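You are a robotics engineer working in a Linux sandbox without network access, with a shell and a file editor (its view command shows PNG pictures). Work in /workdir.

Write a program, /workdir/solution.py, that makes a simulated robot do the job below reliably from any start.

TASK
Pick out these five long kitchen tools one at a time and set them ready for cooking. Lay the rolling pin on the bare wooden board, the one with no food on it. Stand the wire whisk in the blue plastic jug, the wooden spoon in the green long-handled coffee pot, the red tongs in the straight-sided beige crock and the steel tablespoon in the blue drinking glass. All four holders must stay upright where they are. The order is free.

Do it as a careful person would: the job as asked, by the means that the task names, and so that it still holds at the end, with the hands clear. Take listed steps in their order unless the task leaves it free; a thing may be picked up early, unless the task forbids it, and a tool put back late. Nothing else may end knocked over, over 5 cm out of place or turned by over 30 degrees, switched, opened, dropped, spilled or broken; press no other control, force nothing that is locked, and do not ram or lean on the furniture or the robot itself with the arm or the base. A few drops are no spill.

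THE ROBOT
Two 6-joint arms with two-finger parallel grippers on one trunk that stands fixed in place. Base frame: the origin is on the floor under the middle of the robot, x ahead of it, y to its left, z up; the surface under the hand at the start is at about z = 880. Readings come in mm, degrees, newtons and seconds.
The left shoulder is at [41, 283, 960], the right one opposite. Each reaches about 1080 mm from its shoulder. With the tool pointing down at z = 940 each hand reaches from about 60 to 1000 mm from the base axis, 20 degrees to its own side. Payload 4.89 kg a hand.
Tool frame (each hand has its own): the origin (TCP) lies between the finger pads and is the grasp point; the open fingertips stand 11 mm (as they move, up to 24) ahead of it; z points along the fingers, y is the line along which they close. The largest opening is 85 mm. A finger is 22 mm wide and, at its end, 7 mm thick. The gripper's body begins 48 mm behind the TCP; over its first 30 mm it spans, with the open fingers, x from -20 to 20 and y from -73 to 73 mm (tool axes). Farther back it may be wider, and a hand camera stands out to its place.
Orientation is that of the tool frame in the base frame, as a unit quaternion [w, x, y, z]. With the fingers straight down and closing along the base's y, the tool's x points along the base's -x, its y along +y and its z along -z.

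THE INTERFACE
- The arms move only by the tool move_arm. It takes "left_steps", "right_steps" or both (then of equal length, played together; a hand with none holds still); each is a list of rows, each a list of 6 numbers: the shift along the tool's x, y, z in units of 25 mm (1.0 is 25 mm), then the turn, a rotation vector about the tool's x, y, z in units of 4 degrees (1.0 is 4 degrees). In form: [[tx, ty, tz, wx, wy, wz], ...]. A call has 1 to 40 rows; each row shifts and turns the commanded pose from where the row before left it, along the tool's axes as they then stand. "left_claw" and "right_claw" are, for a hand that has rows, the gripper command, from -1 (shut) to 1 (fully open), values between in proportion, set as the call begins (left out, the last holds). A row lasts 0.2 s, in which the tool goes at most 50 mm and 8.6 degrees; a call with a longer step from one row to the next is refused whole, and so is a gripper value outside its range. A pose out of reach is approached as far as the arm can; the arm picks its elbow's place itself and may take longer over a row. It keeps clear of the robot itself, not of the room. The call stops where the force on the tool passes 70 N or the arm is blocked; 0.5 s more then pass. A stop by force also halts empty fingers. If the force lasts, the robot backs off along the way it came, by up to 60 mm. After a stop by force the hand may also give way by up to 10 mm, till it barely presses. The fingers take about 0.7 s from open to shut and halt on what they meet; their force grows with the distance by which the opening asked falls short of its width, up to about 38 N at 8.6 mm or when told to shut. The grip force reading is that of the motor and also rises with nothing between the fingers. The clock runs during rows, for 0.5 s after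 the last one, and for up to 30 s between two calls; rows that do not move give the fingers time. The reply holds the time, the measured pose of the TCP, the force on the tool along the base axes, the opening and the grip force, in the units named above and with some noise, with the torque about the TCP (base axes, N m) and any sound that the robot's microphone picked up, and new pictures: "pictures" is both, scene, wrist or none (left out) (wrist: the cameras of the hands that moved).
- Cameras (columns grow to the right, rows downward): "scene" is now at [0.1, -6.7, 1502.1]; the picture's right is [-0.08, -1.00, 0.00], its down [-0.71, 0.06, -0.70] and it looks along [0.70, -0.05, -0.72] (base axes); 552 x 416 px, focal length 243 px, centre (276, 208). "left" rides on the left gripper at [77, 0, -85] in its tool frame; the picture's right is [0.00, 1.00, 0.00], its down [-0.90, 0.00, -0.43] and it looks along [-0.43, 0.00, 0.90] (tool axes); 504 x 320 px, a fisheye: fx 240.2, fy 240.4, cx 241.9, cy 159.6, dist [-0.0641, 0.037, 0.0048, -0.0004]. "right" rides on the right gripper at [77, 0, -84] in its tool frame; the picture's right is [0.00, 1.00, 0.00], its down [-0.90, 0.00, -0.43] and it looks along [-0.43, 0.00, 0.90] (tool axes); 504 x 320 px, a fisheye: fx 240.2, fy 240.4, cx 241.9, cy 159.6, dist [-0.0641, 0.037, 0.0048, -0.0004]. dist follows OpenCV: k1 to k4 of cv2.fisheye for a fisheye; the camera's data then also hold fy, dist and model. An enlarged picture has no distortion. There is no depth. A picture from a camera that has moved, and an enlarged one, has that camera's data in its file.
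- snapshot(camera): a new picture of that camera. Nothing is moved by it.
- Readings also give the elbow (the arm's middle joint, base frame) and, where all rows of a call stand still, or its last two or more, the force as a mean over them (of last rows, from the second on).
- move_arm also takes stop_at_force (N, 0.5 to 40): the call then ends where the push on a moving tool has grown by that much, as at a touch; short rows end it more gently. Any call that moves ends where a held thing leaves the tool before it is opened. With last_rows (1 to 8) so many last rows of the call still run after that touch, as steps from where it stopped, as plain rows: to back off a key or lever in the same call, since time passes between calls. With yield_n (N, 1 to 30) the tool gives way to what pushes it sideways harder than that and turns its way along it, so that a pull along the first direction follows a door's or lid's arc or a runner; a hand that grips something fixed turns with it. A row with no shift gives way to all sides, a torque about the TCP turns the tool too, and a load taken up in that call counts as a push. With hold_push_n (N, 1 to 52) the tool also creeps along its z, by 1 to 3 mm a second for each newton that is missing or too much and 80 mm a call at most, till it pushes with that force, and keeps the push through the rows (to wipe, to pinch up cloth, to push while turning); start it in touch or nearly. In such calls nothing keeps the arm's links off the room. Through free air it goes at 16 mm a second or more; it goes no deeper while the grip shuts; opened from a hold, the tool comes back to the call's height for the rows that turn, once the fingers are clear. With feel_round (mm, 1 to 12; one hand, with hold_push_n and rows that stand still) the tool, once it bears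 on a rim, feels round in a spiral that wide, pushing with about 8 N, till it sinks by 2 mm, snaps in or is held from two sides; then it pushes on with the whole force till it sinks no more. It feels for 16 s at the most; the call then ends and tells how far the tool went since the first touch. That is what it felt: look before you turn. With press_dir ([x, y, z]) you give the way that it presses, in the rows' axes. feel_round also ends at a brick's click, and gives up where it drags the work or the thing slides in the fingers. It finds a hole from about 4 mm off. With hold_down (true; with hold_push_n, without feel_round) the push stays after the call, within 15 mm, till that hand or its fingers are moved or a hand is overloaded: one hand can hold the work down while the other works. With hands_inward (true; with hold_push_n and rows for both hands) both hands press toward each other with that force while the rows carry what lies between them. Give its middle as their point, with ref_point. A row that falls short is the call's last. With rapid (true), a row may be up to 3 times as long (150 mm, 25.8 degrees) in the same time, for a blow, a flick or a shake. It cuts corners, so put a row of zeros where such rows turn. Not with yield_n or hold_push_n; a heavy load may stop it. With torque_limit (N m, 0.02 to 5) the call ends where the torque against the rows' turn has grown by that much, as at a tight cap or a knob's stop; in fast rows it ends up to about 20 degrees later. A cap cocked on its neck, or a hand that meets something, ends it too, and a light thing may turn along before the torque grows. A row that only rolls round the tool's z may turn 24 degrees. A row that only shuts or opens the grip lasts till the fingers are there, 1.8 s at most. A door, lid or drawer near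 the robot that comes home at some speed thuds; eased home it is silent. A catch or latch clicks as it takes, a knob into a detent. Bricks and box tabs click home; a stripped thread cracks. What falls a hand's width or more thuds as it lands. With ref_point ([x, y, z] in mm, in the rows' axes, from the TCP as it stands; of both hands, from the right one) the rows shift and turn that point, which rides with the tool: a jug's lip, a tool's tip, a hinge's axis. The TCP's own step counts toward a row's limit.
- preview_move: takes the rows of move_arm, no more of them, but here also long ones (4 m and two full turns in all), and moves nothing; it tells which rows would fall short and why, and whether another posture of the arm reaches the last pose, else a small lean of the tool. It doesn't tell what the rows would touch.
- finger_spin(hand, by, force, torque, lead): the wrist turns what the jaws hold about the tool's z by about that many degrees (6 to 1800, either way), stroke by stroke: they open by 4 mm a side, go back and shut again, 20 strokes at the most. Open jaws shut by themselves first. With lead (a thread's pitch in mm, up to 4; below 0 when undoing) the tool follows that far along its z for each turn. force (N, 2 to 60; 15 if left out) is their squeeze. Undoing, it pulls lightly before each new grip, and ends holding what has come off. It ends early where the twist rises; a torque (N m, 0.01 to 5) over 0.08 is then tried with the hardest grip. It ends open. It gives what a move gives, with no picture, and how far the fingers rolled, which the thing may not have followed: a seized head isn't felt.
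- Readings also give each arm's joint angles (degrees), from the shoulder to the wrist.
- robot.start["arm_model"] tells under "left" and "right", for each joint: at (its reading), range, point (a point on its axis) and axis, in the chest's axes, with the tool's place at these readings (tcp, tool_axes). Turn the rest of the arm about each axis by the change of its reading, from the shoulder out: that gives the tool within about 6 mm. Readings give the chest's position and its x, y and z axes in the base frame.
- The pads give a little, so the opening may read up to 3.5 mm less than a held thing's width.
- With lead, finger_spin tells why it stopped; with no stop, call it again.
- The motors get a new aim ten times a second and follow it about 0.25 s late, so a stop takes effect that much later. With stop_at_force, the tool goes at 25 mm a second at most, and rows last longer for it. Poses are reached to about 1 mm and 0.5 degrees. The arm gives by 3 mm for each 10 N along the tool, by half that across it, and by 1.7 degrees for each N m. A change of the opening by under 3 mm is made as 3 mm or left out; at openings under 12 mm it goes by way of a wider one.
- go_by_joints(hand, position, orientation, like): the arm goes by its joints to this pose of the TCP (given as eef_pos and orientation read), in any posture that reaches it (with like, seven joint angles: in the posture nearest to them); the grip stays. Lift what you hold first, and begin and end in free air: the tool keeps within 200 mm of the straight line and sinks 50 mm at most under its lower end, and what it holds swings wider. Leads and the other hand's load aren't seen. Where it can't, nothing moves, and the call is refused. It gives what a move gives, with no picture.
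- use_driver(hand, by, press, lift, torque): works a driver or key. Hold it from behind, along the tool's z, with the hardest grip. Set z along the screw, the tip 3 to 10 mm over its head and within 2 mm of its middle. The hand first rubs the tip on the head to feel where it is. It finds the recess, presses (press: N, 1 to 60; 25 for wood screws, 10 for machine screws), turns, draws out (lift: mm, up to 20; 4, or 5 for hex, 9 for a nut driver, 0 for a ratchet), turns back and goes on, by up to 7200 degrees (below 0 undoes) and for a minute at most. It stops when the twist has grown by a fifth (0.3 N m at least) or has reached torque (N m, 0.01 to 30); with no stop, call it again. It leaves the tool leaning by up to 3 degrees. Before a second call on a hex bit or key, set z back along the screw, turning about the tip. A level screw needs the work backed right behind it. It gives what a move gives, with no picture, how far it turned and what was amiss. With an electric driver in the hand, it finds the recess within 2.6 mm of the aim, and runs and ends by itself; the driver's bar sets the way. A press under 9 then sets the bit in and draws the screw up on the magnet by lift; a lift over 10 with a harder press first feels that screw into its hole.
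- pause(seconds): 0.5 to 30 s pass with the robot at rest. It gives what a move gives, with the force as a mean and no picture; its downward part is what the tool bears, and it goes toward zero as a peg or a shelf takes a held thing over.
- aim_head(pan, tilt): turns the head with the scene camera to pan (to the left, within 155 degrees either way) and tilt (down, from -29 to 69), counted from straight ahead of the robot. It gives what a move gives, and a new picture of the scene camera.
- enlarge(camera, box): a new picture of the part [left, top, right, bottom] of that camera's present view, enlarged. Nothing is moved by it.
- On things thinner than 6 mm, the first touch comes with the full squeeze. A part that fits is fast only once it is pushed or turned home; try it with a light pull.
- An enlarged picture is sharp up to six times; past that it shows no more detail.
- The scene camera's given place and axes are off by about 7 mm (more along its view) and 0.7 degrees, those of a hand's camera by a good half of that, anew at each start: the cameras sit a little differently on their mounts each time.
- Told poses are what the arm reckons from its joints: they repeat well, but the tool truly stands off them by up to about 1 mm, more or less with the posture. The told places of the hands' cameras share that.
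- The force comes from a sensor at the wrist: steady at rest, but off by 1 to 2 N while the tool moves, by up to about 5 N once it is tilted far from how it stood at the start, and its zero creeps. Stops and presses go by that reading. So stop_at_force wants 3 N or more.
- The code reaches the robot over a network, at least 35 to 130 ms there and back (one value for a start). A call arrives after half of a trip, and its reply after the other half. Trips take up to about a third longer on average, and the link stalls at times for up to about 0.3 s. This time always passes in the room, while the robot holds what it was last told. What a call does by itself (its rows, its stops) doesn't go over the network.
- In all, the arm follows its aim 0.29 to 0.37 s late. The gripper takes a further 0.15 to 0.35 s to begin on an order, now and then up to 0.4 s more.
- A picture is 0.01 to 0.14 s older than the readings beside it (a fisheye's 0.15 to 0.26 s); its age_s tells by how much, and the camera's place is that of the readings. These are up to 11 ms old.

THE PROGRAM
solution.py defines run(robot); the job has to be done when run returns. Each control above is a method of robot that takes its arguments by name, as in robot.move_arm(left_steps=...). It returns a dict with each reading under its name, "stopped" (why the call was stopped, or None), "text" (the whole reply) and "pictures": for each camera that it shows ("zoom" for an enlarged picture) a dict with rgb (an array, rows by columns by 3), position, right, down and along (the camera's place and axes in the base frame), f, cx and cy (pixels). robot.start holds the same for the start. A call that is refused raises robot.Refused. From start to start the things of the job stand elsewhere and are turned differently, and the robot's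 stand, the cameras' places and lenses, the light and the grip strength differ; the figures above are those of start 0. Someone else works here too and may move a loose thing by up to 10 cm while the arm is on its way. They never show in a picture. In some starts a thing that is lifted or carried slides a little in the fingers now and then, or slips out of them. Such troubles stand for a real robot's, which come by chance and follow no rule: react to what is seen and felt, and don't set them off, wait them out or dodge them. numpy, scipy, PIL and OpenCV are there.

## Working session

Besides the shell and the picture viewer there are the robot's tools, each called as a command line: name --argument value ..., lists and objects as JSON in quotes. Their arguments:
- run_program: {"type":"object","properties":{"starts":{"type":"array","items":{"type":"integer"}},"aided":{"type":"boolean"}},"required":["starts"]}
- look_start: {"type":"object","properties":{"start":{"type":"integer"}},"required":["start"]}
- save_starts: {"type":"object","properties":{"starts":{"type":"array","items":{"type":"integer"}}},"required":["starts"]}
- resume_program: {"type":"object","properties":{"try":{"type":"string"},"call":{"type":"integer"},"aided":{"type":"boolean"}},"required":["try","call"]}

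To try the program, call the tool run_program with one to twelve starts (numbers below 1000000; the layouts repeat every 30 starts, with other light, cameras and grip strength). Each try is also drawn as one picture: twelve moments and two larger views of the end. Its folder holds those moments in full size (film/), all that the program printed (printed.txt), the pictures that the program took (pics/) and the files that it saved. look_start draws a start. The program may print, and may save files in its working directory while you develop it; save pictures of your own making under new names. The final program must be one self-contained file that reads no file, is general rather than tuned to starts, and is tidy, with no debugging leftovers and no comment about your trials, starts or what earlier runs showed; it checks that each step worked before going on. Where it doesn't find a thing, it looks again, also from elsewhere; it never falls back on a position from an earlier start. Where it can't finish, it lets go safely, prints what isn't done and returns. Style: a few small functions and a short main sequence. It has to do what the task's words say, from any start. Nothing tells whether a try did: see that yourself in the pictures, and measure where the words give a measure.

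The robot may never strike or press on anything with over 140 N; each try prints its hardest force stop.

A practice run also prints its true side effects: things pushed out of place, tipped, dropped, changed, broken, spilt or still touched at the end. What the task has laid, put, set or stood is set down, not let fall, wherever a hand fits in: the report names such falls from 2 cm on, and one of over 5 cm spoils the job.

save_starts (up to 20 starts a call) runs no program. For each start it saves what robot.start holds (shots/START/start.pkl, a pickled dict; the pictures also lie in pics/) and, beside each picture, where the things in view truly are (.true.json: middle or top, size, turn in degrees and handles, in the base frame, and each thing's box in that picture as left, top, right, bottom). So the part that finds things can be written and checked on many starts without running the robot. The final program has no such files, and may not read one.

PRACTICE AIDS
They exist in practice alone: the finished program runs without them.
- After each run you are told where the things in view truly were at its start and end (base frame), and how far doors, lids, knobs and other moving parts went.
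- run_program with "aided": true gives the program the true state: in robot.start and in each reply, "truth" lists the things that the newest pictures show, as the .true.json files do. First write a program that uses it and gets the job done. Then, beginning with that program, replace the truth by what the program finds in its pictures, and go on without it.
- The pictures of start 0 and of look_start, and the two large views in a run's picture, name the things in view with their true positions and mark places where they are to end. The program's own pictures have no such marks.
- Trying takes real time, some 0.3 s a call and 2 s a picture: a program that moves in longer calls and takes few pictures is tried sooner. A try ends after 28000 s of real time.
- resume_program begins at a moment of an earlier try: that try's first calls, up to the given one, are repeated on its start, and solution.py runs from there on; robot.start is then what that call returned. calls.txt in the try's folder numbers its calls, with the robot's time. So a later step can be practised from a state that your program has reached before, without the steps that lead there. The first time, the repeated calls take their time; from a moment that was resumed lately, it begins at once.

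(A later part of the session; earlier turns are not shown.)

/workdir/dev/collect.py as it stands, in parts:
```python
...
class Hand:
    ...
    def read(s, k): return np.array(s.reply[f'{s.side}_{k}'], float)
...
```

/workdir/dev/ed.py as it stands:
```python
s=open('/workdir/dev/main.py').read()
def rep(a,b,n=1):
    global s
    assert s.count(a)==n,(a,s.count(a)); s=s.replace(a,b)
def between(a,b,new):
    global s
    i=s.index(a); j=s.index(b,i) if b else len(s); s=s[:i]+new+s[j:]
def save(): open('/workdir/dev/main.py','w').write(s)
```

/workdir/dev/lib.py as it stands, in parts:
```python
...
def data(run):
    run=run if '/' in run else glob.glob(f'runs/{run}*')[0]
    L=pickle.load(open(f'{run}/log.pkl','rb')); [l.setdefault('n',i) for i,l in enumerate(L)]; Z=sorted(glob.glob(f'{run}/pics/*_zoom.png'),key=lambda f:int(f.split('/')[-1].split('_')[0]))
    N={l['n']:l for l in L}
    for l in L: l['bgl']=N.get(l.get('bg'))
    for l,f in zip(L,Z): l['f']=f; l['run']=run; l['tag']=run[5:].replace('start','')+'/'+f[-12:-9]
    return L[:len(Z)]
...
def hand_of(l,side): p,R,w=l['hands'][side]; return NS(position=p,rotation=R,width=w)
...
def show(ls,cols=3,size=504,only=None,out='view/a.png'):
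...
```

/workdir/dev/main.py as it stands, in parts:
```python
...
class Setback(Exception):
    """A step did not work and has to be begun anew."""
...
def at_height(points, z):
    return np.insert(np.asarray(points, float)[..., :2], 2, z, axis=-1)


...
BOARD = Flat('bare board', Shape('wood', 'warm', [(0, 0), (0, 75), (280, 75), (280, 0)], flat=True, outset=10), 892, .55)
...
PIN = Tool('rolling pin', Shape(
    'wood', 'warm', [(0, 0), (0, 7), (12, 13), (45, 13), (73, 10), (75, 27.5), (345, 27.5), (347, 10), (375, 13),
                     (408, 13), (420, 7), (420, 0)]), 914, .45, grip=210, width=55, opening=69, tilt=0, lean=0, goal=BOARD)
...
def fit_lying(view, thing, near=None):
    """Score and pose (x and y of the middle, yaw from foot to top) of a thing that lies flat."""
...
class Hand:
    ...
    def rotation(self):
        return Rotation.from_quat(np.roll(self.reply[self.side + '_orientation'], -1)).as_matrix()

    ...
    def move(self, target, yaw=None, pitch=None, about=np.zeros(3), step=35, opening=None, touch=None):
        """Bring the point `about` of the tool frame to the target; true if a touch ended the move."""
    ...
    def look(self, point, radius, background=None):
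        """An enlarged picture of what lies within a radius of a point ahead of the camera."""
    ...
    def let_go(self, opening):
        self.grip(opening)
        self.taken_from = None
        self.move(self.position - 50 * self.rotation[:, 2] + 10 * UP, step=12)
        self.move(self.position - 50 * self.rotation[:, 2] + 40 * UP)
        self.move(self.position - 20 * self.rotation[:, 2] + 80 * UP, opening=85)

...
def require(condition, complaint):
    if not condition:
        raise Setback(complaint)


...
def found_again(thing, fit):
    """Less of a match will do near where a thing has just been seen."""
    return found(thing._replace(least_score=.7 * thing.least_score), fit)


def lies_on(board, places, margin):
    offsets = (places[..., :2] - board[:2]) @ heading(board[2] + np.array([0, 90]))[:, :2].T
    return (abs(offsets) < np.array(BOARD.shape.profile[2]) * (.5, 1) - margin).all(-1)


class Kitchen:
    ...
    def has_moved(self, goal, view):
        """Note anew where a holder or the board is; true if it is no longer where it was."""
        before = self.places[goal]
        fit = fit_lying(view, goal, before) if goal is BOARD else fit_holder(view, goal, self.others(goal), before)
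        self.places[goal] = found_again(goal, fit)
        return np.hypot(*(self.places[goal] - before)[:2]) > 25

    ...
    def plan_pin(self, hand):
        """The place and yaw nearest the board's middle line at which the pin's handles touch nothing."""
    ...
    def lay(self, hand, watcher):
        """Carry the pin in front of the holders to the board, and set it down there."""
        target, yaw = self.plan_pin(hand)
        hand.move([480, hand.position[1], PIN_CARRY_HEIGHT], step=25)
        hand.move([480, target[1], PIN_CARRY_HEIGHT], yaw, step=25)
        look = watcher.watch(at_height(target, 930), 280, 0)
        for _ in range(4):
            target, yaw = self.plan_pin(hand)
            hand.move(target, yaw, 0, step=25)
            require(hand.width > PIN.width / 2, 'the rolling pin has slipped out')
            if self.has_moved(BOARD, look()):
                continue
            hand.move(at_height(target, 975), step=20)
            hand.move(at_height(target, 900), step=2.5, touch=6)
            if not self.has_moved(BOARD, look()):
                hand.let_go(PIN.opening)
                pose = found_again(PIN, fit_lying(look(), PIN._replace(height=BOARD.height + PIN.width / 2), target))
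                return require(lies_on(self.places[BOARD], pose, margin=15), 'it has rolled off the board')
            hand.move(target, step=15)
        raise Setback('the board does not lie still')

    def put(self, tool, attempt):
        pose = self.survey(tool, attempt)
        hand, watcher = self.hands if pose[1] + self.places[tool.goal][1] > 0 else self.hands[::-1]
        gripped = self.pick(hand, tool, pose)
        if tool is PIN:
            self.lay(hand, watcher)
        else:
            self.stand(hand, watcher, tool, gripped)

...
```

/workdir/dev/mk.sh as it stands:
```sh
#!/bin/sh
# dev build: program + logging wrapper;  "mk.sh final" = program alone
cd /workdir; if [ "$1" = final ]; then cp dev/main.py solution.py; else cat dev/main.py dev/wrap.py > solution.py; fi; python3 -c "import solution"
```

run_program --starts '[96,100,98,104,106,109,111,116,117,119]' --aided true

```text
start 96: the program ran to its end; ended at 453 s after 203 calls; force stops 0; side effects: none; picture: runs/017_start96/film.png
truly, at the start (base frame, mm): rolling pin middle [665.0, -30.0, 915.0], turned 180.0 degrees; bread board middle [630.0, -400.0, 886.0], turned 180.0 degrees; tablespoon middle [554.0, -279.0, 883.0], turned -80.0 degrees; tumbler top [1020.0, -60.0, 890.0], turned 158.0 degrees; tongs middle [704.0, -116.0, 905.0], turned 177.0 degrees; laban crock top [850.0, -280.0, 886.0], turned 90.0 degrees; whisk middle [700.0, 45.0, 911.0], turned 180.0 degrees; jug top [740.0, 270.0, 884.0], turned 90.0 degrees; wooden spoon middle [700.0, -99.0, 892.0], turned -179.0 degrees; rakweh top [607.0, 378.0, 884.0], turned -89.0 degrees; coffee pot middle [609.0, 309.0, 955.0], turned -89.0 degrees; measuring jug middle [740.0, 295.0, 945.0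], turned 90.0 degrees; round baking tray middle [700.0, -30.0, 894.0], turned 90.0 degrees; yoghurt crock middle [850.0, -280.0, 933.0], turned 90.0 degrees; orange half middle [823.0, -425.0, 915.0], turned 90.0 degrees; dough ball middle [870.0, 225.0, 909.0], turned 90.0 degrees
truly, at the end (base frame, mm): rolling pin middle [630.0, -404.0, 920.0], turned -166.0 degrees; bread board middle [630.0, -400.0, 886.0], turned -180.0 degrees; tablespoon middle [1040.0, -59.0, 969.0], turned 107.0 degrees; tumbler top [1020.0, -60.0, 890.0], turned 158.0 degrees; tongs middle [900.0, -283.0, 1006.0], turned -25.0 degrees; laban crock top [850.0, -280.0, 886.0], turned 90.0 degrees; whisk middle [775.0, 268.0, 1008.0], turned 178.0 degrees; jug top [741.0, 269.0, 884.0], turned 90.0 degrees; wooden spoon middle [652.0, 389.0, 1005.0], turned 13.0 degrees; rakweh top [607.0, 378.0, 884.0], turned -89.0 degrees
truly, parts that move: right bowl cupboard door turns from 0 (shut) to 100 (open) degrees: 0 at the start, 0 to 0 on the way, 0 at the end; coffee mill crank turns from 0 (shut) to 360 (open) degrees: 0 at the start, 0 to 0 on the way, 0 at the end; nutcracker crank turns from 0 (shut) to 1080 (open) degrees: 0 at the start, 0 to 0 on the way, 0 at the end; nutcracker ram slides from 0 (shut) to 31 (open) mm: 0 at the start, 0 to 0 on the way, 0 at the end; citrus press ram slides from 0 (shut) to 75 (open) mm: -0 at the start, -0 to -0 on the way, -0 at the end; dough press lever turns from 0 (shut) to 85 (open) degrees: -0 at the start, -0 to -0 on the way, -0 at the end
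All five tools are in their places.

start 100: the program ran to its end; ended at 432 s after 205 calls; force stops 0; side effects: none; picture: runs/017_start100/film.png
truly, at the start (base frame, mm): rolling pin middle [615.0, 70.0, 915.0], turned 180.0 degrees; bread board middle [580.0, -300.0, 886.0], turned 180.0 degrees; tablespoon middle [584.0, -175.0, 883.0], turned 90.0 degrees; tumbler top [928.0, 58.0, 890.0], turned -171.0 degrees; tongs middle [654.0, -16.0, 904.0], turned 177.0 degrees; laban crock top [800.0, -180.0, 886.0], turned 90.0 degrees; whisk middle [665.0, 163.0, 911.0], turned 7.0 degrees; jug top [690.0, 370.0, 884.0], turned 90.0 degrees; wooden spoon middle [650.0, 1.0, 892.0], turned -179.0 degrees; rakweh top [540.0, 370.0, 884.0], turned 90.0 degrees; coffee pot middle [540.0, 439.0, 955.0], turned 90.0 degrees; orange half middle [773.0, -325.0, 915.0], turned 90.0 degrees; yoghurt crock middle [800.0, -180.0, 933.0], turned 90.0 degrees; lemon half middle [773.0, -420.0, 911.0], turned 90.0 degrees; measuring jug middle [690.0, 395.0, 945.0], turned 90.0 degrees; orange half middle [867.0, -325.0, 915.0], turned 90.0 degrees
truly, at the end (base frame, mm): rolling pin middle [581.0, -299.0, 920.0], turned -166.0 degrees; bread board middle [580.0, -300.0, 886.0], turned -180.0 degrees; tablespoon middle [947.0, 62.0, 969.0], turned 102.0 degrees; tumbler top [928.0, 58.0, 890.0], turned -171.0 degrees; tongs middle [850.0, -170.0, 1004.0], turned -6.0 degrees; laban crock top [800.0, -180.0, 886.0], turned 90.0 degrees; whisk middle [726.0, 365.0, 1007.0], turned 178.0 degrees; jug top [692.0, 368.0, 884.0], turned 93.0 degrees; wooden spoon middle [584.0, 386.0, 1004.0], turned 19.0 degrees; rakweh top [540.0, 370.0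, 884.0], turned 90.0 degrees
truly, parts that move: coffee mill crank turns from 0 (shut) to 360 (open) degrees: 0 at the start, 0 to 0 on the way, 0 at the end; nutcracker crank turns from 0 (shut) to 1080 (open) degrees: 0 at the start, 0 to 0 on the way, 0 at the end; nutcracker ram slides from 0 (shut) to 31 (open) mm: 0 at the start, 0 to 0 on the way, 0 at the end; citrus press ram slides from 0 (shut) to 75 (open) mm: -0 at the start, -0 to -0 on the way, -0 at the end; dough press lever turns from 0 (shut) to 85 (open) degrees: -0 at the start, -0 to -0 on the way, -0 at the end
All five tools are in their places.

start 98: the program ran to its end; ended at 933 s after 408 calls; force stops 0; side effects: none; picture: runs/017_start98/film.png
truly, at the start (base frame, mm): rolling pin middle [665.0, 20.0, 915.0], turned 180.0 degrees; bread board middle [646.0, -541.0, 886.0], turned 86.0 degrees; tablespoon middle [574.0, -308.0, 883.0], turned -119.0 degrees; tumbler top [986.0, 8.0, 890.0], turned 16.0 degrees; tongs middle [704.0, -66.0, 905.0], turned 177.0 degrees; laban crock top [850.0, -230.0, 886.0], turned 90.0 degrees; whisk middle [700.0, 95.0, 911.0], turned 180.0 degrees; jug top [740.0, 320.0, 884.0], turned 90.0 degrees; wooden spoon middle [700.0, -49.0, 892.0], turned -179.0 degrees; rakweh top [590.0, 320.0, 884.0], turned 90.0 degrees; coffee pot middle [590.0, 389.0, 955.0], turned 90.0 degrees; round baking tray middle [700.0, 20.0, 894.0], turned 90.0 degrees; yoghurt crock middle [850.0, -230.0, 933.0], turned 90.0 degrees; measuring jug middle [740.0, 345.0, 945.0], turned 90.0 degrees; orange half middle [823.0, -375.0, 915.0], turned 90.0 degrees; lemon half middle [823.0, -470.0, 911.0], turned 90.0 degrees
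truly, at the end (base frame, mm): rolling pin middle [665.0, 28.0, 915.0], turned 179.0 degrees; bread board middle [646.0, -541.0, 886.0], turned 86.0 degrees; tablespoon middle [1012.0, 15.0, 976.0], turned 101.0 degrees; tumbler top [986.0, 8.0, 890.0], turned 16.0 degrees; tongs middle [900.0, -223.0, 1004.0], turned -10.0 degrees; laban crock top [850.0, -230.0, 886.0], turned 90.0 degrees; whisk middle [775.0, 317.0, 1007.0], turned 177.0 degrees; jug top [740.0, 320.0, 884.0], turned 90.0 degrees; wooden spoon middle [636.0, 321.0, 1005.0], turned 8.0 degrees; rakweh top [590.0, 320.0, 884.0], turned 90.0 degrees
truly, parts that move: coffee mill crank turns from 0 (shut) to 360 (open) degrees: 0 at the start, 0 to 0 on the way, 0 at the end; nutcracker crank turns from 0 (shut) to 1080 (open) degrees: 0 at the start, 0 to 0 on the way, 0 at the end; nutcracker ram slides from 0 (shut) to 31 (open) mm: 0 at the start, 0 to 0 on the way, 0 at the end; citrus press ram slides from 0 (shut) to 75 (open) mm: -0 at the start, -0 to -0 on the way, -0 at the end; dough press lever turns from 0 (shut) to 85 (open) degrees: -0 at the start, -0 to -0 on the way, -0 at the end
rolling pin: the bare board is not in sight
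rolling pin: the bare board is not in sight
rolling pin: the bare board is not in sight
rolling pin: the bare board is not in sight
rolling pin: the bare board is not in sight
rolling pin: the bare board is not in sight
Not done: the rolling pin is not seen at the bare board.

start 104: the program ran to its end; ended at 543 s after 259 calls; force stops 0; side effects: none; picture: runs/017_start104/film.png
truly, at the start (base frame, mm): rolling pin middle [615.0, 20.0, 915.0], turned 180.0 degrees; bread board middle [608.0, -544.0, 886.0], turned 89.0 degrees; tablespoon middle [524.0, -281.0, 883.0], turned -22.0 degrees; tumbler top [910.0, -2.0, 890.0], turned -140.0 degrees; tongs middle [654.0, -66.0, 905.0], turned 177.0 degrees; whisk middle [650.0, 95.0, 911.0], turned 180.0 degrees; jug top [690.0, 320.0, 884.0], turned 90.0 degrees; wooden spoon middle [650.0, -49.0, 892.0], turned -179.0 degrees; rakweh top [540.0, 320.0, 884.0], turned 90.0 degrees; coffee pot middle [540.0, 389.0, 955.0], turned 90.0 degrees; round baking tray middle [650.0, 20.0, 894.0], turned 90.0 degrees; yoghurt crock middle [800.0, -230.0, 933.0], turned 90.0 degrees; orange half middle [773.0, -375.0, 915.0], turned 90.0 degrees; measuring jug middle [690.0, 345.0, 945.0], turned 90.0 degrees; lemon half middle [773.0, -470.0, 911.0], turned 90.0 degrees
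truly, at the end (base frame, mm): rolling pin middle [609.0, -547.0, 920.0], turned 89.0 degrees; bread board middle [608.0, -544.0, 886.0], turned 89.0 degrees; tablespoon middle [935.0, 7.0, 977.0], turned 106.0 degrees; tumbler top [910.0, -2.0, 890.0], turned -140.0 degrees; tongs middle [849.0, -231.0, 1004.0], turned -18.0 degrees; whisk middle [722.0, 319.0, 1007.0], turned 179.0 degrees; jug top [687.0, 320.0, 884.0], turned 90.0 degrees; wooden spoon middle [586.0, 328.0, 1005.0], turned 7.0 degrees; rakweh top [540.0, 320.0, 884.0], turned 90.0 degrees
truly, parts that move: coffee mill crank turns from 0 (shut) to 360 (open) degrees: 0 at the start, 0 to 0 on the way, 0 at the end; nutcracker crank turns from 0 (shut) to 1080 (open) degrees: 0 at the start, 0 to 0 on the way, 0 at the end; nutcracker ram slides from 0 (shut) to 31 (open) mm: 0 at the start, 0 to 0 on the way, 0 at the end; citrus press ram slides from 0 (shut) to 75 (open) mm: -0 at the start, -0 to -0 on the way, -0 at the end; top table linen drawer slides from 0 (shut) to 580 (open) mm: 0 at the start, 0 to 0 on the way, 0 at the end; dough press lever turns from 0 (shut) to 85 (open) degrees: -0 at the start, -0 to -0 on the way, -0 at the end
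whisk: the fingers missed the whisk
 349.9 #166 stop stopped in row 6 (left hand): the held thing left the tool; the commanded pose is now the measured one
whisk: stopped in row 6 (left hand): the held thing left the tool; the commanded pose is now the measured one
All five tools are in their places.

start 106: the program ran to its end; ended at 1137 s after 512 calls; force stops 0; side effects: none; picture: runs/017_start106/film.png
truly, at the start (base frame, mm): rolling pin middle [665.0, 70.0, 915.0], turned 180.0 degrees; bread board middle [599.0, -461.0, 886.0], turned 90.0 degrees; tablespoon middle [726.0, -266.0, 883.0], turned 9.0 degrees; tumbler top [998.0, 37.0, 890.0], turned -48.0 degrees; tongs middle [704.0, -16.0, 905.0], turned 177.0 degrees; laban crock top [850.0, -180.0, 886.0], turned 90.0 degrees; whisk middle [700.0, 145.0, 911.0], turned 180.0 degrees; jug top [735.0, 395.0, 884.0], turned 100.0 degrees; wooden spoon middle [700.0, 1.0, 892.0], turned -179.0 degrees; rakweh top [590.0, 370.0, 884.0], turned 90.0 degrees; orange half middle [823.0, -325.0, 915.0], turned 90.0 degrees; coffee pot middle [590.0, 439.0, 955.0], turned 90.0 degrees; yoghurt crock middle [850.0, -180.0, 933.0], turned 90.0 degrees; lemon half middle [823.0, -420.0, 911.0], turned 90.0 degrees; round baking tray middle [700.0, 70.0, 894.0], turned 90.0 degrees; measuring jug middle [731.0, 419.0, 945.0], turned 100.0 degrees
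truly, at the end (base frame, mm): rolling pin middle [662.0, 77.0, 915.0], turned 180.0 degrees; bread board middle [599.0, -461.0, 886.0], turned 90.0 degrees; tablespoon middle [1004.0, 17.0, 971.0], turned 106.0 degrees; tumbler top [998.0, 37.0, 890.0], turned -48.0 degrees; tongs middle [900.0, -178.0, 1004.0], turned -16.0 degrees; laban crock top [850.0, -180.0, 886.0], turned 90.0 degrees; whisk middle [768.0, 403.0, 1007.0], turned -167.0 degrees; jug top [735.0, 395.0, 884.0], turned 100.0 degrees; wooden spoon middle [634.0, 384.0, 1004.0], turned 17.0 degrees; rakweh top [590.0, 370.0, 884.0], turned 90.0 degrees
truly, parts that move: coffee mill crank turns from 0 (shut) to 360 (open) degrees: 0 at the start, 0 to 0 on the way, 0 at the end; nutcracker crank turns from 0 (shut) to 1080 (open) degrees: 0 at the start, 0 to 0 on the way, 0 at the end; nutcracker ram slides from 0 (shut) to 31 (open) mm: 0 at the start, 0 to 0 on the way, 0 at the end; citrus press ram slides from 0 (shut) to 75 (open) mm: -0 at the start, -0 to -0 on the way, -0 at the end; dough press lever turns from 0 (shut) to 85 (open) degrees: -0 at the start, -0 to -0 on the way, -0 at the end
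rolling pin: the bare board is not in sight
rolling pin: the bare board is not in sight
rolling pin: the bare board is not in sight
rolling pin: the bare board is not in sight
rolling pin: the bare board is not in sight
rolling pin: the bare board is not in sight
wooden spoon: the fingers do not get down to the wooden spoon
wooden spoon: the fingers do not get down to the wooden spoon
wooden spoon: the fingers do not get down to the wooden spoon
wooden spoon: the fingers do not get down to the wooden spoon
Not done: the rolling pin is not seen at the bare board.

start 109: the program ran to its end; ended at 425 s after 205 calls; force stops 0; side effects: none; picture: runs/017_start109/film.png
truly, at the start (base frame, mm): rolling pin middle [665.0, 70.0, 915.0], turned 180.0 degrees; bread board middle [598.0, -375.0, 886.0], turned 54.0 degrees; tablespoon middle [623.0, -174.0, 883.0], turned 98.0 degrees; tumbler top [969.0, 101.0, 890.0], turned 173.0 degrees; tongs middle [704.0, -16.0, 905.0], turned 177.0 degrees; whisk middle [700.0, 145.0, 911.0], turned 180.0 degrees; jug top [720.0, 408.0, 884.0], turned -83.0 degrees; wooden spoon middle [700.0, 1.0, 892.0], turned -179.0 degrees; rakweh top [590.0, 370.0, 884.0], turned 90.0 degrees; coffee pot middle [590.0, 439.0, 955.0], turned 90.0 degrees; round baking tray middle [700.0, 70.0, 894.0], turned 90.0 degrees
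truly, at the end (base frame, mm): rolling pin middle [599.0, -370.0, 920.0], turned -125.0 degrees; bread board middle [598.0, -375.0, 886.0], turned 54.0 degrees; tablespoon middle [963.0, 125.0, 974.0], turned 116.0 degrees; tumbler top [969.0, 101.0, 890.0], turned 173.0 degrees; tongs middle [900.0, -172.0, 1004.0], turned -7.0 degrees; whisk middle [758.0, 411.0, 1007.0], turned -176.0 degrees; jug top [723.0, 409.0, 884.0], turned -82.0 degrees; wooden spoon middle [635.0, 384.0, 1004.0], turned 14.0 degrees; rakweh top [590.0, 370.0, 884.0], turned 90.0 degrees
truly, parts that move: coffee mill crank turns from 0 (shut) to 360 (open) degrees: 0 at the start, 0 to 0 on the way, 0 at the end; nutcracker crank turns from 0 (shut) to 1080 (open) degrees: 0 at the start, 0 to 0 on the way, 0 at the end; nutcracker ram slides from 0 (shut) to 31 (open) mm: 0 at the start, 0 to 0 on the way, 0 at the end; citrus press ram slides from 0 (shut) to 75 (open) mm: -0 at the start, -0 to -0 on the way, -0 at the end; dough press lever turns from 0 (shut) to 85 (open) degrees: -0 at the start, -0 to -0 on the way, -0 at the end
All five tools are in their places.

start 111: the program ran to its end; ended at 452 s after 205 calls; force stops 0; side effects: none; picture: runs/017_start111/film.png
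truly, at the start (base frame, mm): rolling pin middle [615.0, 20.0, 915.0], turned 180.0 degrees; bread board middle [547.0, -476.0, 886.0], turned -67.0 degrees; tablespoon middle [517.0, -261.0, 883.0], turned -93.0 degrees; tumbler top [943.0, 41.0, 890.0], turned 93.0 degrees; tongs middle [654.0, -66.0, 905.0], turned 177.0 degrees; laban crock top [800.0, -230.0, 886.0], turned 90.0 degrees; whisk middle [650.0, 95.0, 911.0], turned 180.0 degrees; jug top [690.0, 320.0, 884.0], turned 90.0 degrees; wooden spoon middle [650.0, -49.0, 892.0], turned -179.0 degrees; rakweh top [540.0, 320.0, 884.0], turned 90.0 degrees; coffee pot middle [540.0, 389.0, 955.0], turned 90.0 degrees; measuring jug middle [690.0, 345.0, 945.0], turned 90.0 degrees; round baking tray middle [650.0, 20.0, 894.0], turned 90.0 degrees; dough ball middle [820.0, 275.0, 909.0], turned 90.0 degrees; yoghurt crock middle [800.0, -230.0, 933.0], turned 90.0 degrees; dough ball middle [820.0, 350.0, 909.0], turned 90.0 degrees
truly, at the end (base frame, mm): rolling pin middle [550.0, -483.0, 920.0], turned 114.0 degrees; bread board middle [547.0, -476.0, 886.0], turned -67.0 degrees; tablespoon middle [961.0, 47.0, 969.0], turned 114.0 degrees; tumbler top [943.0, 41.0, 890.0], turned 93.0 degrees; tongs middle [850.0, -226.0, 1004.0], turned -15.0 degrees; laban crock top [800.0, -230.0, 886.0], turned 90.0 degrees; whisk middle [730.0, 320.0, 1007.0], turned -172.0 degrees; jug top [697.0, 315.0, 884.0], turned 98.0 degrees; wooden spoon middle [586.0, 321.0, 1006.0], turned 4.0 degrees; rakweh top [540.0, 320.0, 884.0], turned 90.0 degrees
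truly, parts that move: coffee mill crank turns from 0 (shut) to 360 (open) degrees: 0 at the start, 0 to 0 on the way, 0 at the end; nutcracker crank turns from 0 (shut) to 1080 (open) degrees: 0 at the start, 0 to 0 on the way, 0 at the end; nutcracker ram slides from 0 (shut) to 31 (open) mm: 0 at the start, 0 to 0 on the way, 0 at the end; citrus press ram slides from 0 (shut) to 75 (open) mm: -0 at the start, -0 to -0 on the way, -0 at the end; dough press lever turns from 0 (shut) to 85 (open) degrees: -0 at the start, -0 to -0 on the way, -0 at the end
All five tools are in their places.

start 116: the program ran to its end; ended at 437 s after 203 calls; force stops 0; side effects: none; picture: runs/017_start116/film.png
truly, at the start (base frame, mm): rolling pin middle [565.0, -30.0, 915.0], turned 180.0 degrees; bread board middle [529.0, -618.0, 886.0], turned 78.0 degrees; tablespoon middle [534.0, -275.0, 883.0], turned 90.0 degrees; tumbler top [894.0, -7.0, 890.0], turned -159.0 degrees; tongs middle [604.0, -116.0, 905.0], turned 177.0 degrees; laban crock top [750.0, -280.0, 886.0], turned 90.0 degrees; whisk middle [600.0, 45.0, 911.0], turned 180.0 degrees; jug top [640.0, 270.0, 884.0], turned 90.0 degrees; wooden spoon middle [600.0, -99.0, 892.0], turned -179.0 degrees; rakweh top [490.0, 270.0, 884.0], turned 90.0 degrees; coffee pot middle [490.0, 339.0, 955.0], turned 90.0 degrees; measuring jug middle [640.0, 295.0, 945.0], turned 90.0 degrees; yoghurt crock middle [750.0, -280.0, 933.0], turned 90.0 degrees; round baking tray middle [600.0, -30.0, 894.0], turned 90.0 degrees; orange half middle [723.0, -425.0, 915.0], turned 90.0 degrees; dough ball middle [770.0, 225.0, 909.0], turned 90.0 degrees
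truly, at the end (base frame, mm): rolling pin middle [525.0, -623.0, 920.0], turned 78.0 degrees; bread board middle [529.0, -618.0, 886.0], turned 78.0 degrees; tablespoon middle [913.0, -7.0, 969.0], turned 92.0 degrees; tumbler top [894.0, -7.0, 890.0], turned -159.0 degrees; tongs middle [801.0, -280.0, 1007.0], turned -24.0 degrees; laban crock top [750.0, -280.0, 886.0], turned 90.0 degrees; whisk middle [674.0, 271.0, 1007.0], turned -178.0 degrees; jug top [640.0, 269.0, 884.0], turned 91.0 degrees; wooden spoon middle [536.0, 267.0, 1006.0], turned -1.0 degrees; rakweh top [490.0, 270.0, 884.0], turned 90.0 degrees
truly, parts that move: coffee mill crank turns from 0 (shut) to 360 (open) degrees: 0 at the start, 0 to 0 on the way, 0 at the end; nutcracker crank turns from 0 (shut) to 1080 (open) degrees: 0 at the start, 0 to 0 on the way, 0 at the end; dough press lever turns from 0 (shut) to 85 (open) degrees: -0 at the start, -0 to -0 on the way, -0 at the end; nutcracker ram slides from 0 (shut) to 31 (open) mm: 0 at the start, 0 to 0 on the way, 0 at the end; citrus press ram slides from 0 (shut) to 75 (open) mm: -0 at the start, -0 to -0 on the way, -0 at the end; top table linen drawer slides from 0 (shut) to 580 (open) mm: 0 at the start, 0 to 0 on the way, 0 at the end
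All five tools are in their places.

start 117: the program ran to its end; ended at 929 s after 412 calls; force stops 0; side effects: none; picture: runs/017_start117/film.png
truly, at the start (base frame, mm): rolling pin middle [615.0, 20.0, 915.0], turned 180.0 degrees; bread board middle [590.0, -486.0, 886.0], turned 108.0 degrees; tablespoon middle [529.0, -262.0, 883.0], turned 96.0 degrees; tumbler top [949.0, -19.0, 890.0], turned -126.0 degrees; tongs middle [654.0, -66.0, 905.0], turned 177.0 degrees; whisk middle [650.0, 95.0, 911.0], turned 180.0 degrees; jug top [671.0, 441.0, 884.0], turned 81.0 degrees; wooden spoon middle [650.0, -49.0, 892.0], turned -179.0 degrees; rakweh top [485.0, 314.0, 884.0], turned 81.0 degrees; coffee pot middle [496.0, 382.0, 955.0], turned 81.0 degrees; round baking tray middle [650.0, 20.0, 894.0], turned 90.0 degrees; yoghurt crock middle [800.0, -230.0, 933.0], turned 90.0 degrees; orange half middle [773.0, -375.0, 915.0], turned 90.0 degrees
truly, at the end (base frame, mm): rolling pin middle [615.0, 26.0, 915.0], turned 179.0 degrees; bread board middle [590.0, -486.0, 886.0], turned 108.0 degrees; tablespoon middle [974.0, -11.0, 977.0], turned 106.0 degrees; tumbler top [949.0, -19.0, 890.0], turned -126.0 degrees; tongs middle [849.0, -234.0, 1004.0], turned -20.0 degrees; whisk middle [707.0, 452.0, 1007.0], turned -157.0 degrees; jug top [675.0, 439.0, 884.0], turned 87.0 degrees; wooden spoon middle [531.0, 322.0, 1004.0], turned 9.0 degrees; rakweh top [485.0, 314.0, 884.0], turned 81.0 degrees
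truly, parts that move: coffee mill crank turns from 0 (shut) to 360 (open) degrees: 0 at the start, 0 to 0 on the way, 0 at the end; nutcracker crank turns from 0 (shut) to 1080 (open) degrees: 0 at the start, 0 to 0 on the way, 0 at the end; nutcracker ram slides from 0 (shut) to 31 (open) mm: 0 at the start, 0 to 0 on the way, 0 at the end; citrus press ram slides from 0 (shut) to 75 (open) mm: -0 at the start, -0 to -0 on the way, -0 at the end
rolling pin: the bare board is not in sight
rolling pin: the bare board is not in sight
rolling pin: the bare board is not in sight
rolling pin: the bare board is not in sight
rolling pin: the bare board is not in sight
rolling pin: the bare board is not in sight
Not done: the rolling pin is not seen at the bare board.

start 119: the program ran to its end; ended at 444 s after 203 calls; force stops 0; side effects: none; picture: runs/017_start119/film.png
truly, at the start (base frame, mm): rolling pin middle [615.0, 20.0, 915.0], turned 180.0 degrees; bread board middle [557.0, -463.0, 886.0], turned 137.0 degrees; tablespoon middle [550.0, -227.0, 883.0], turned -94.0 degrees; tumbler top [912.0, -33.0, 890.0], turned 6.0 degrees; tongs middle [654.0, -66.0, 904.0], turned 177.0 degrees; laban crock top [800.0, -230.0, 886.0], turned 90.0 degrees; whisk middle [647.0, 142.0, 911.0], turned 180.0 degrees; jug top [690.0, 320.0, 884.0], turned 90.0 degrees; wooden spoon middle [650.0, -49.0, 892.0], turned -179.0 degrees; rakweh top [540.0, 320.0, 884.0], turned 90.0 degrees; coffee pot middle [540.0, 389.0, 955.0], turned 90.0 degrees; measuring jug middle [690.0, 345.0, 945.0], turned 90.0 degrees; yoghurt crock middle [800.0, -230.0, 933.0], turned 90.0 degrees; round baking tray middle [650.0, 20.0, 894.0], turned 90.0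 degrees; orange half middle [773.0, -375.0, 915.0], turned 90.0 degrees; dough ball middle [820.0, 275.0, 909.0], turned 90.0 degrees
truly, at the end (base frame, mm): rolling pin middle [555.0, -461.0, 920.0], turned 137.0 degrees; bread board middle [557.0, -463.0, 886.0], turned 137.0 degrees; tablespoon middle [931.0, -30.0, 969.0], turned 105.0 degrees; tumbler top [912.0, -33.0, 890.0], turned 6.0 degrees; tongs middle [853.0, -224.0, 1004.0], turned -16.0 degrees; laban crock top [803.0, -229.0, 886.0], turned 86.0 degrees; whisk middle [724.0, 317.0, 1007.0], turned 176.0 degrees; jug top [689.0, 320.0, 884.0], turned 90.0 degrees; wooden spoon middle [586.0, 320.0, 1006.0], turned 5.0 degrees; rakweh top [540.0, 320.0, 884.0], turned 90.0 degrees
truly, parts that move: coffee mill crank turns from 0 (shut) to 360 (open) degrees: 0 at the start, 0 to 0 on the way, 0 at the end; nutcracker crank turns from 0 (shut) to 1080 (open) degrees: 0 at the start, 0 to 0 on the way, 0 at the end; nutcracker ram slides from 0 (shut) to 31 (open) mm: 0 at the start, 0 to 0 on the way, 0 at the end; citrus press ram slides from 0 (shut) to 75 (open) mm: -0 at the start, -0 to -0 on the way, -0 at the end; dough press lever turns from 0 (shut) to 85 (open) degrees: -0 at the start, -0 to -0 on the way, -0 at the end
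All five tools are in their places.
```

```bash
cd /workdir; export OMP_NUM_THREADS=1; python3 dev/summ.py 17; for s in 98 106 117; do grep "bare board" runs/017_start$s/dev.txt | head -4; done
cat > /tmp/a.py <<'E'
import sys; sys.path.insert(0,'/workdir/dev')
from lib import *
ls=[[l for l in data(f'017_start{s}') if l['kind']=='survey' and l['name']=='rolling pin'][3] for s in (98,106,117)]
show(ls,only=['bare board'])
E
python3 /tmp/a.py
```

```text
bare board   lay    lying      50 min 0.29(106#161) med 0.57 err [3. 6. 0.] +-[12. 35.  8.] (106#284)
bare board   survey best       25 min 0.79(96#94) med 0.90 err [3. 2. 0.] +-[8. 5. 1.] (106#305)
                                   false max 0.43(117#170) 0.43(106#299)
beige crock  aim    holder     16 min 0.55(106#79) med 0.57 err [-2.  3.] +-[6. 3.] (98#77)
beige crock  stand  holder     10 min 0.39(111#77) med 0.43 err [-2.  5.] +-[5. 6.] (106#83)
beige crock  survey best       20 min 0.58(117#50) med 0.65 err [-3. -2.] +-[5. 6.] (119#10)
                                   false max 0.25(119#50) 0.25(106#50)
blue glass   aim    holder     15 min 0.45(106#31) med 0.55 err [-2.  1.] +-[6. 5.] (109#31)
blue glass   stand  holder     10 min 0.37(119#37) med 0.47 err [-0.  2.] +-[6. 4.] (98#39)
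blue glass   survey best       10 min 0.54(109#10) med 0.63 err [-3.  1.] +-[7. 6.] (117#6)
                                   false max 0.12(119#8) 0.13(116#8)
blue jug     aim    holder     13 min 0.65(109#152) med 0.75 err [ 0. -2.] +-[6. 7.] (117#357)
blue jug     stand  holder     10 min 0.62(109#156) med 0.71 err [ 1. -2.] +-[6. 7.] (117#363)
blue jug     survey best       57 min 0.54(109#127) med 0.69 err [-1.  1.] +-[4. 7.] (98#131)
                                   false max 0.12(116#10) 0.12(117#10)
green pot    aim    holder     11 min 0.49(98#395) med 0.51 err [ 0. -2.] +-[5. 5.] (117#399)
green pot    stand  holder     10 min 0.37(111#196) med 0.40 err [ 0. -3.] +-[5. 5.] (117#403)
green pot    survey best       71 min 0.37(117#254) med 0.45 err [-2. -0.] +-[3. 7.] (106#94)
                                   false max 0.18(100#171) 0.19(100#92)
rolling pin  hover  lying      38 min 0.65(111#99) med 0.71 err [ 4. -0.  0.] +-[12.  2.  1.] (106#185)
rolling pin  lay    lying       7 min 0.50(116#117) med 0.53 err [-8. -1.  0.] +-[14.  6.  1.] (104#119)
rolling pin  survey best       25 min 0.79(109#88) med 0.82 err [-2.  0. -0.] +-[10.  5.  1.] (117#94)
                                   false max 0.25(119#90) 0.26(117#172)
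tablespoon   aim    held       15 min 0.50(98#33) med 0.67 err [99.  3. -1.] +-[3. 7. 4.] (106#31)
tablespoon   hover  lying      11 min 0.69(117#15) med 0.78 err [-5. -0. -0.] +-[2. 2. 1.] (117#15)
tablespoon   stand  standing   10 min 0.63(109#40) med 0.82
tablespoon   survey best       10 min 0.78(96#10) med 0.85 err [-2. -1. -0.] +-[4. 7. 1.] (117#10)
                                   false max 0.63(111#6) 0.66(98#6)
tongs        aim    held       16 min 0.36(96#73) med 0.44 err [112.   2. -17.] +-[5. 9. 2.] (106#79)
tongs        hover  lying      15 min 0.52(109#55) med 0.56 err [7. 0. 1.] +-[6. 3. 1.] (119#57)
tongs        stand  standing   10 min 0.55(119#82) med 0.66
tongs        survey best       10 min 0.49(96#46) med 0.55 err [3. 1. 0.] +-[6. 6. 0.] (117#50)
                                   false max 0.06(100#52) 0.06(111#54)
whisk        aim    held       13 min 0.29(117#359) med 0.42 err [222.  -2.   0.] +-[7. 6. 2.] (116#150)
whisk        hover  lying      20 min 0.64(119#132) med 0.71 err [-9.  2.  0.] +-[7. 5. 3.] (98#335)
whisk        stand  standing   10 min 0.49(116#159) med 0.63
whisk        survey best       12 min 0.68(100#129) med 0.71 err [-2.  0. -0.] +-[5. 7. 2.] (117#334)
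                                   false max 0.43(111#127) 0.46(98#328)
wooden spoon aim    held       11 min 0.70(109#192) med 0.81 err [88.  1. -1.] +-[3. 4. 1.] (100#192)
wooden spoon hover  lying      15 min 0.88(98#379) med 0.90 err [ 0. -0. -0.] +-[2. 2. 1.] (98#377)
wooden spoon stand  standing   10 min 0.61(116#199) med 0.70
wooden spoon survey best       14 min 0.88(106#432) med 0.90 err [2. 2. 0.] +-[5. 6. 1.] (119#169)
                                   false max 0.51(109#173) 0.55(100#173)
 207.8 #98 survey left 92 fit_lying bare board 0.39 [527.5  -1.2 -86.7]
 207.8 #98 survey left 94 fit_lying bare board 0.36 [866.8 297.9   3.7]
 207.8 #98 survey right 96 fit_lying bare board 0.32 [531.2  -3.4 -85.5]
 207.8 #98 survey right 98 fit_lying bare board 0.89 [4.4 5.5 0.4]
 204.2 #100 survey left 94 fit_lying bare board 0.40 [493.4 -85.6 -87.4]
 204.2 #100 survey right 98 fit_lying bare board 0.34 [496.6 -86.1 -88.9]
 204.2 #100 survey right 100 fit_lying bare board 0.90 [-3.6  3.6  0.4]
 244.1 #117 lay left 117 fit_lying bare board 0.72 [2.8 6.7 0.3]
 199.3 #96 survey left 90 fit_lying bare board 0.41 [ 435.4 -195.    72.8]
 199.3 #96 survey left 92 fit_lying bare board 0.27 [1176.  -303.    76.1]
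 199.3 #96 survey right 94 fit_lying bare board 0.34 [ 436.2 -197.1   72.6]
 199.3 #96 survey right 96 fit_lying bare board 0.90 [ 4.  -1.5  0.1]
```

View /workdir/view/a.png

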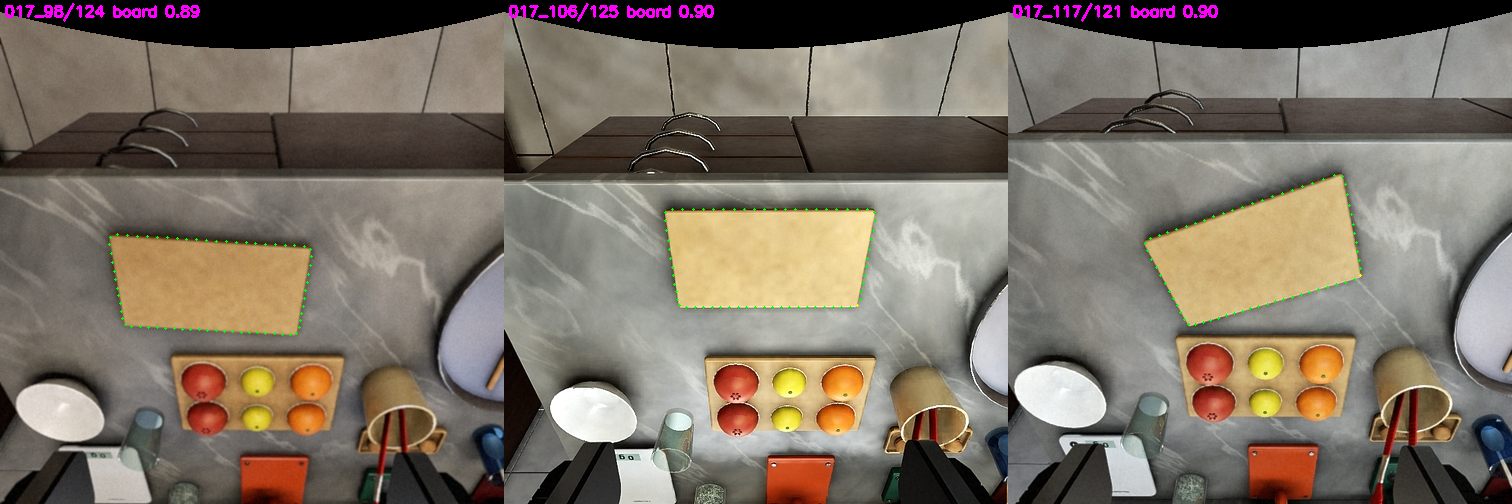

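```bash
cd /workdir; export OMP_NUM_THREADS=1; for s in 98 106 117 116 111 96; do grep " lay " runs/017_start$s/dev.txt | head -3 | cut -c8-; done; grep -A3 "hover left.*wooden" runs/017_start106/dev.txt | grep -v survey | cut -c1-120 | head -24
cat > /tmp/a.py <<'E'
import sys; sys.path.insert(0,'/workdir/dev')
from lib import *
ls=[[l for l in data(f'017_start{s}') if l['kind']=='lay'][k] for k in (0,1) for s in (98,106,117)]
show(ls,only=['bare board'],size=440)
E
python3 /tmp/a.py
```

```text
#113 lay left 113 fit_lying bare board 0.66 [10.5  6.5  1.6]
#116 lay left 116 fit_lying bare board 0.35 [12.6 20.1 -7.9]
#152 lay left 152 fit_lying bare board 0.63 [9.  8.  0.5]
#117 lay left 117 fit_lying bare board 0.72 [2.8 6.7 0.3]
#120 lay left 120 fit_lying bare board 0.31 [ 1.2  8.2 -1.4]
#158 lay left 158 fit_lying bare board 0.72 [ 4.1  7.3 -0.3]
#113 lay left 113 fit_lying bare board 0.79 [ 1.1 -3.1  0.4]
#116 lay left 116 fit_lying bare board 0.35 [ 0.1 -5.5  1. ]
#152 lay left 152 fit_lying bare board 0.80 [ 1.2 -2.8  0.1]
#109 lay left 109 fit_lying bare board 0.74 [12.2  2.3 -0.2]
#112 lay left 112 fit_lying bare board 0.39 [15.5 10.4 -7.4]
#117 lay left 117 fit_lying rolling pin 0.50 [-11.3  -0.5   0.3]
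#111 lay left 111 fit_lying bare board 0.57 [-2.5 12.1  3. ]
#114 lay left 114 fit_lying bare board 0.48 [-2.2  8.1  0.7]
#119 lay left 119 fit_lying rolling pin 0.63 [-12.4  -3.4  -0.6]
#109 lay left 109 fit_lying bare board 0.83 [-2.7 -5.8  0.4]
#112 lay left 112 fit_lying bare board 0.52 [-2.3 -7.8 -1.4]
#117 lay left 117 fit_lying rolling pin 0.53 [ 3.7 -2.1  0.6]
 867.8 #391 hover left 391 fit_lying wooden spoon 0.90 [-0.2 -1.  -0.1]
 874.0 #394 stop stopped in row 4 (left hand): the force on the tool changed by as much as was asked; the commanded pose
 880.0 #398 grip left 51.80 51.60 [653.1   3.6 926.8] [-178.2  -27.8]
--
 918.2 #414 hover left 414 fit_lying wooden spoon 0.90 [ 0.1 -0.5 -0.2]
 924.9 #417 stop stopped in row 6 (left hand): the force on the tool changed by as much as was asked; the commanded pose
 931.1 #421 grip left 51.00 51.20 [652.9   2.6 922.9] [-178.2  -27.7]
--
 968.2 #437 hover left 437 fit_lying wooden spoon 0.89 [-0.  -1.   0.1]
 975.5 #440 stop stopped in row 7 (left hand): the force on the tool changed by as much as was asked; the commanded pose
 981.7 #444 grip left 51.40 51.60 [652.7   3.1 922.5] [-178.   -27.8]
--
1019.2 #460 hover left 460 fit_lying wooden spoon 0.89 [ 0.9 -1.   0.2]
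1025.9 #463 stop stopped in row 7 (left hand): the force on the tool changed by as much as was asked; the commanded pose
1032.0 #467 grip left 51.40 51.60 [651.4   3.  922.3] [-177.6  -28.3]
--
1070.1 #483 hover left 483 fit_lying wooden spoon 0.90 [ 0.4 -0.9 -0.1]
1077.9 #486 stop stopped in row 12 (left hand): the force on the tool changed by as much as was asked; the commanded pos
1081.4 #488 grip left 0 10.80 [652.7   3.5 909.9] [-178.   -27.9]
1103.2 #494 grip right 85 85.20 [ 499.2   25.6 1299.5] [75.3 37.5]
```

View /workdir/view/a.png

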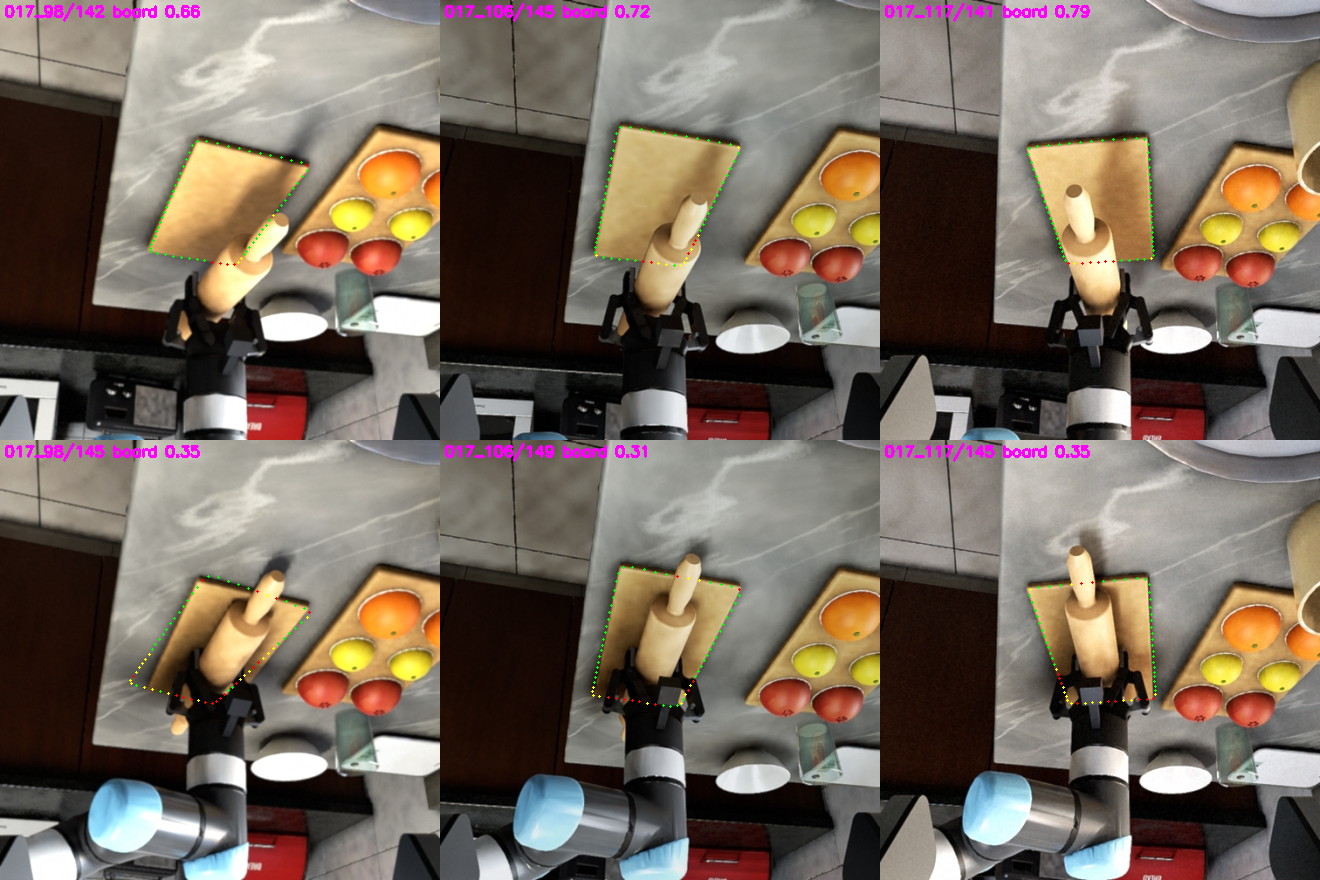

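```bash
cd /workdir; export OMP_NUM_THREADS=1; cat > /tmp/edit.py <<'E'
exec(open('/workdir/dev/ed.py').read())
between("        for _ in range(4):\n            target, yaw = self.plan_pin(hand)","    def put(self",'''        hand.move(target, yaw, 0, step=25)
        while self.has_moved(BOARD, look()):
            hand.move(*self.plan_pin(hand), 0, step=25)
        require(hand.width > PIN.width / 2, 'it has slipped out')
        hand.move(at_height(hand.position, 975), step=20)
        hand.move(at_height(hand.position, 900), step=2.5, touch=6)
        hand.let_go(PIN.opening)
        board = self.places[BOARD]
        pose = found_again(PIN, fit_lying(look(), PIN._replace(height=BOARD.height + PIN.width / 2), board))
        require(lies_on(board, pose, margin=15), 'it has rolled off the board')

''')
rep("""        hand.move(target, yaw, 0, step=25)
        while self.has_moved(BOARD, look()):
            hand.move(*self.plan_pin(hand), 0, step=25)
""","""        for _ in range(4):
            hand.move(*self.plan_pin(hand), 0, step=25)
            if not self.has_moved(BOARD, look()):
                break
        else:
            raise Setback('the board does not lie still')
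""")
save()
E
python3 /tmp/edit.py; sh dev/mk.sh; cat > dev/nudge.py <<'E'
import sys; sys.path.insert(0,'/workdir/dev')
from lib import *
for name,hn in (('tablespoon','tumbler'),('tongs','laban crock'),('whisk','jug'),('wooden spoon','rakweh')):
    print('==',name)
    for run in sorted(glob.glob('runs/*')):
        if int(run[5:8])<int(sys.argv[1]) or not os.path.exists(run+'/log.pkl'): continue
        L=data(run); a=[l for l in L if l['kind']=='aim' and l['name']==name]; s=[l for l in L if l['kind']=='stand' and l['name']==name and l['bg']]
        if not a or len(s)<2 or hn not in a[-1]['all']: continue
        P=lambda l:np.r_[l['all'][hn]['top'],l['all'][hn]['yaw'],l['all'][hn].get('tilt',0)]
        d1,d2=P(s[-2])-P(a[-1]),P(s[-1])-P(a[-1]); side=a[-1]['fits'][0]['args'][0]; ft,ax=a[-1]['fits'][0]['q']; h=hand_of(s[-2],side)
        ax=h.rotation@ax
        if abs(d1).max()>1 or abs(d2).max()>1: print(run[14:],'lowered',d1.astype(int),'released',d2.astype(int),'lean %.0f'%np.degrees(np.arccos(ax[2])),'foot',(h.position+h.rotation@ft-P(a[-1])[:3]).round(0))
E
python3 dev/nudge.py 16
```

```text
== tablespoon
== tongs
114 lowered [0 0 2 0 0] released [0 0 0 1 0] lean 15 foot [ 2. -4. 25.]
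119 lowered [0 0 0 0 0] released [ 3  1  0 -4  0] lean 20 foot [-5.  4. -1.]
== whisk
91 lowered [ 3 -3  0  4  0] released [ 3 -3  0  4  0] lean 19 foot [ 3. -1.  6.]
100 lowered [ 2 -2  0  3  0] released [ 2 -2  0  3  0] lean 19 foot [ 4. -2.  1.]
104 lowered [0 0 0 0 0] released [-3  0  0  0  0] lean 15 foot [ 3. -1.  1.]
109 lowered [3 0 0 1 0] released [3 1 0 1 0] lean 21 foot [-2. -1.  3.]
111 lowered [ 6 -5  0  9  0] released [ 7 -5  0  8  0] lean 19 foot [-4.  1.  3.]
117 lowered [ 5 -2  0  6  0] released [ 4 -2  0  6  0] lean 17 foot [-2.  5.  0.]
== wooden spoon
```

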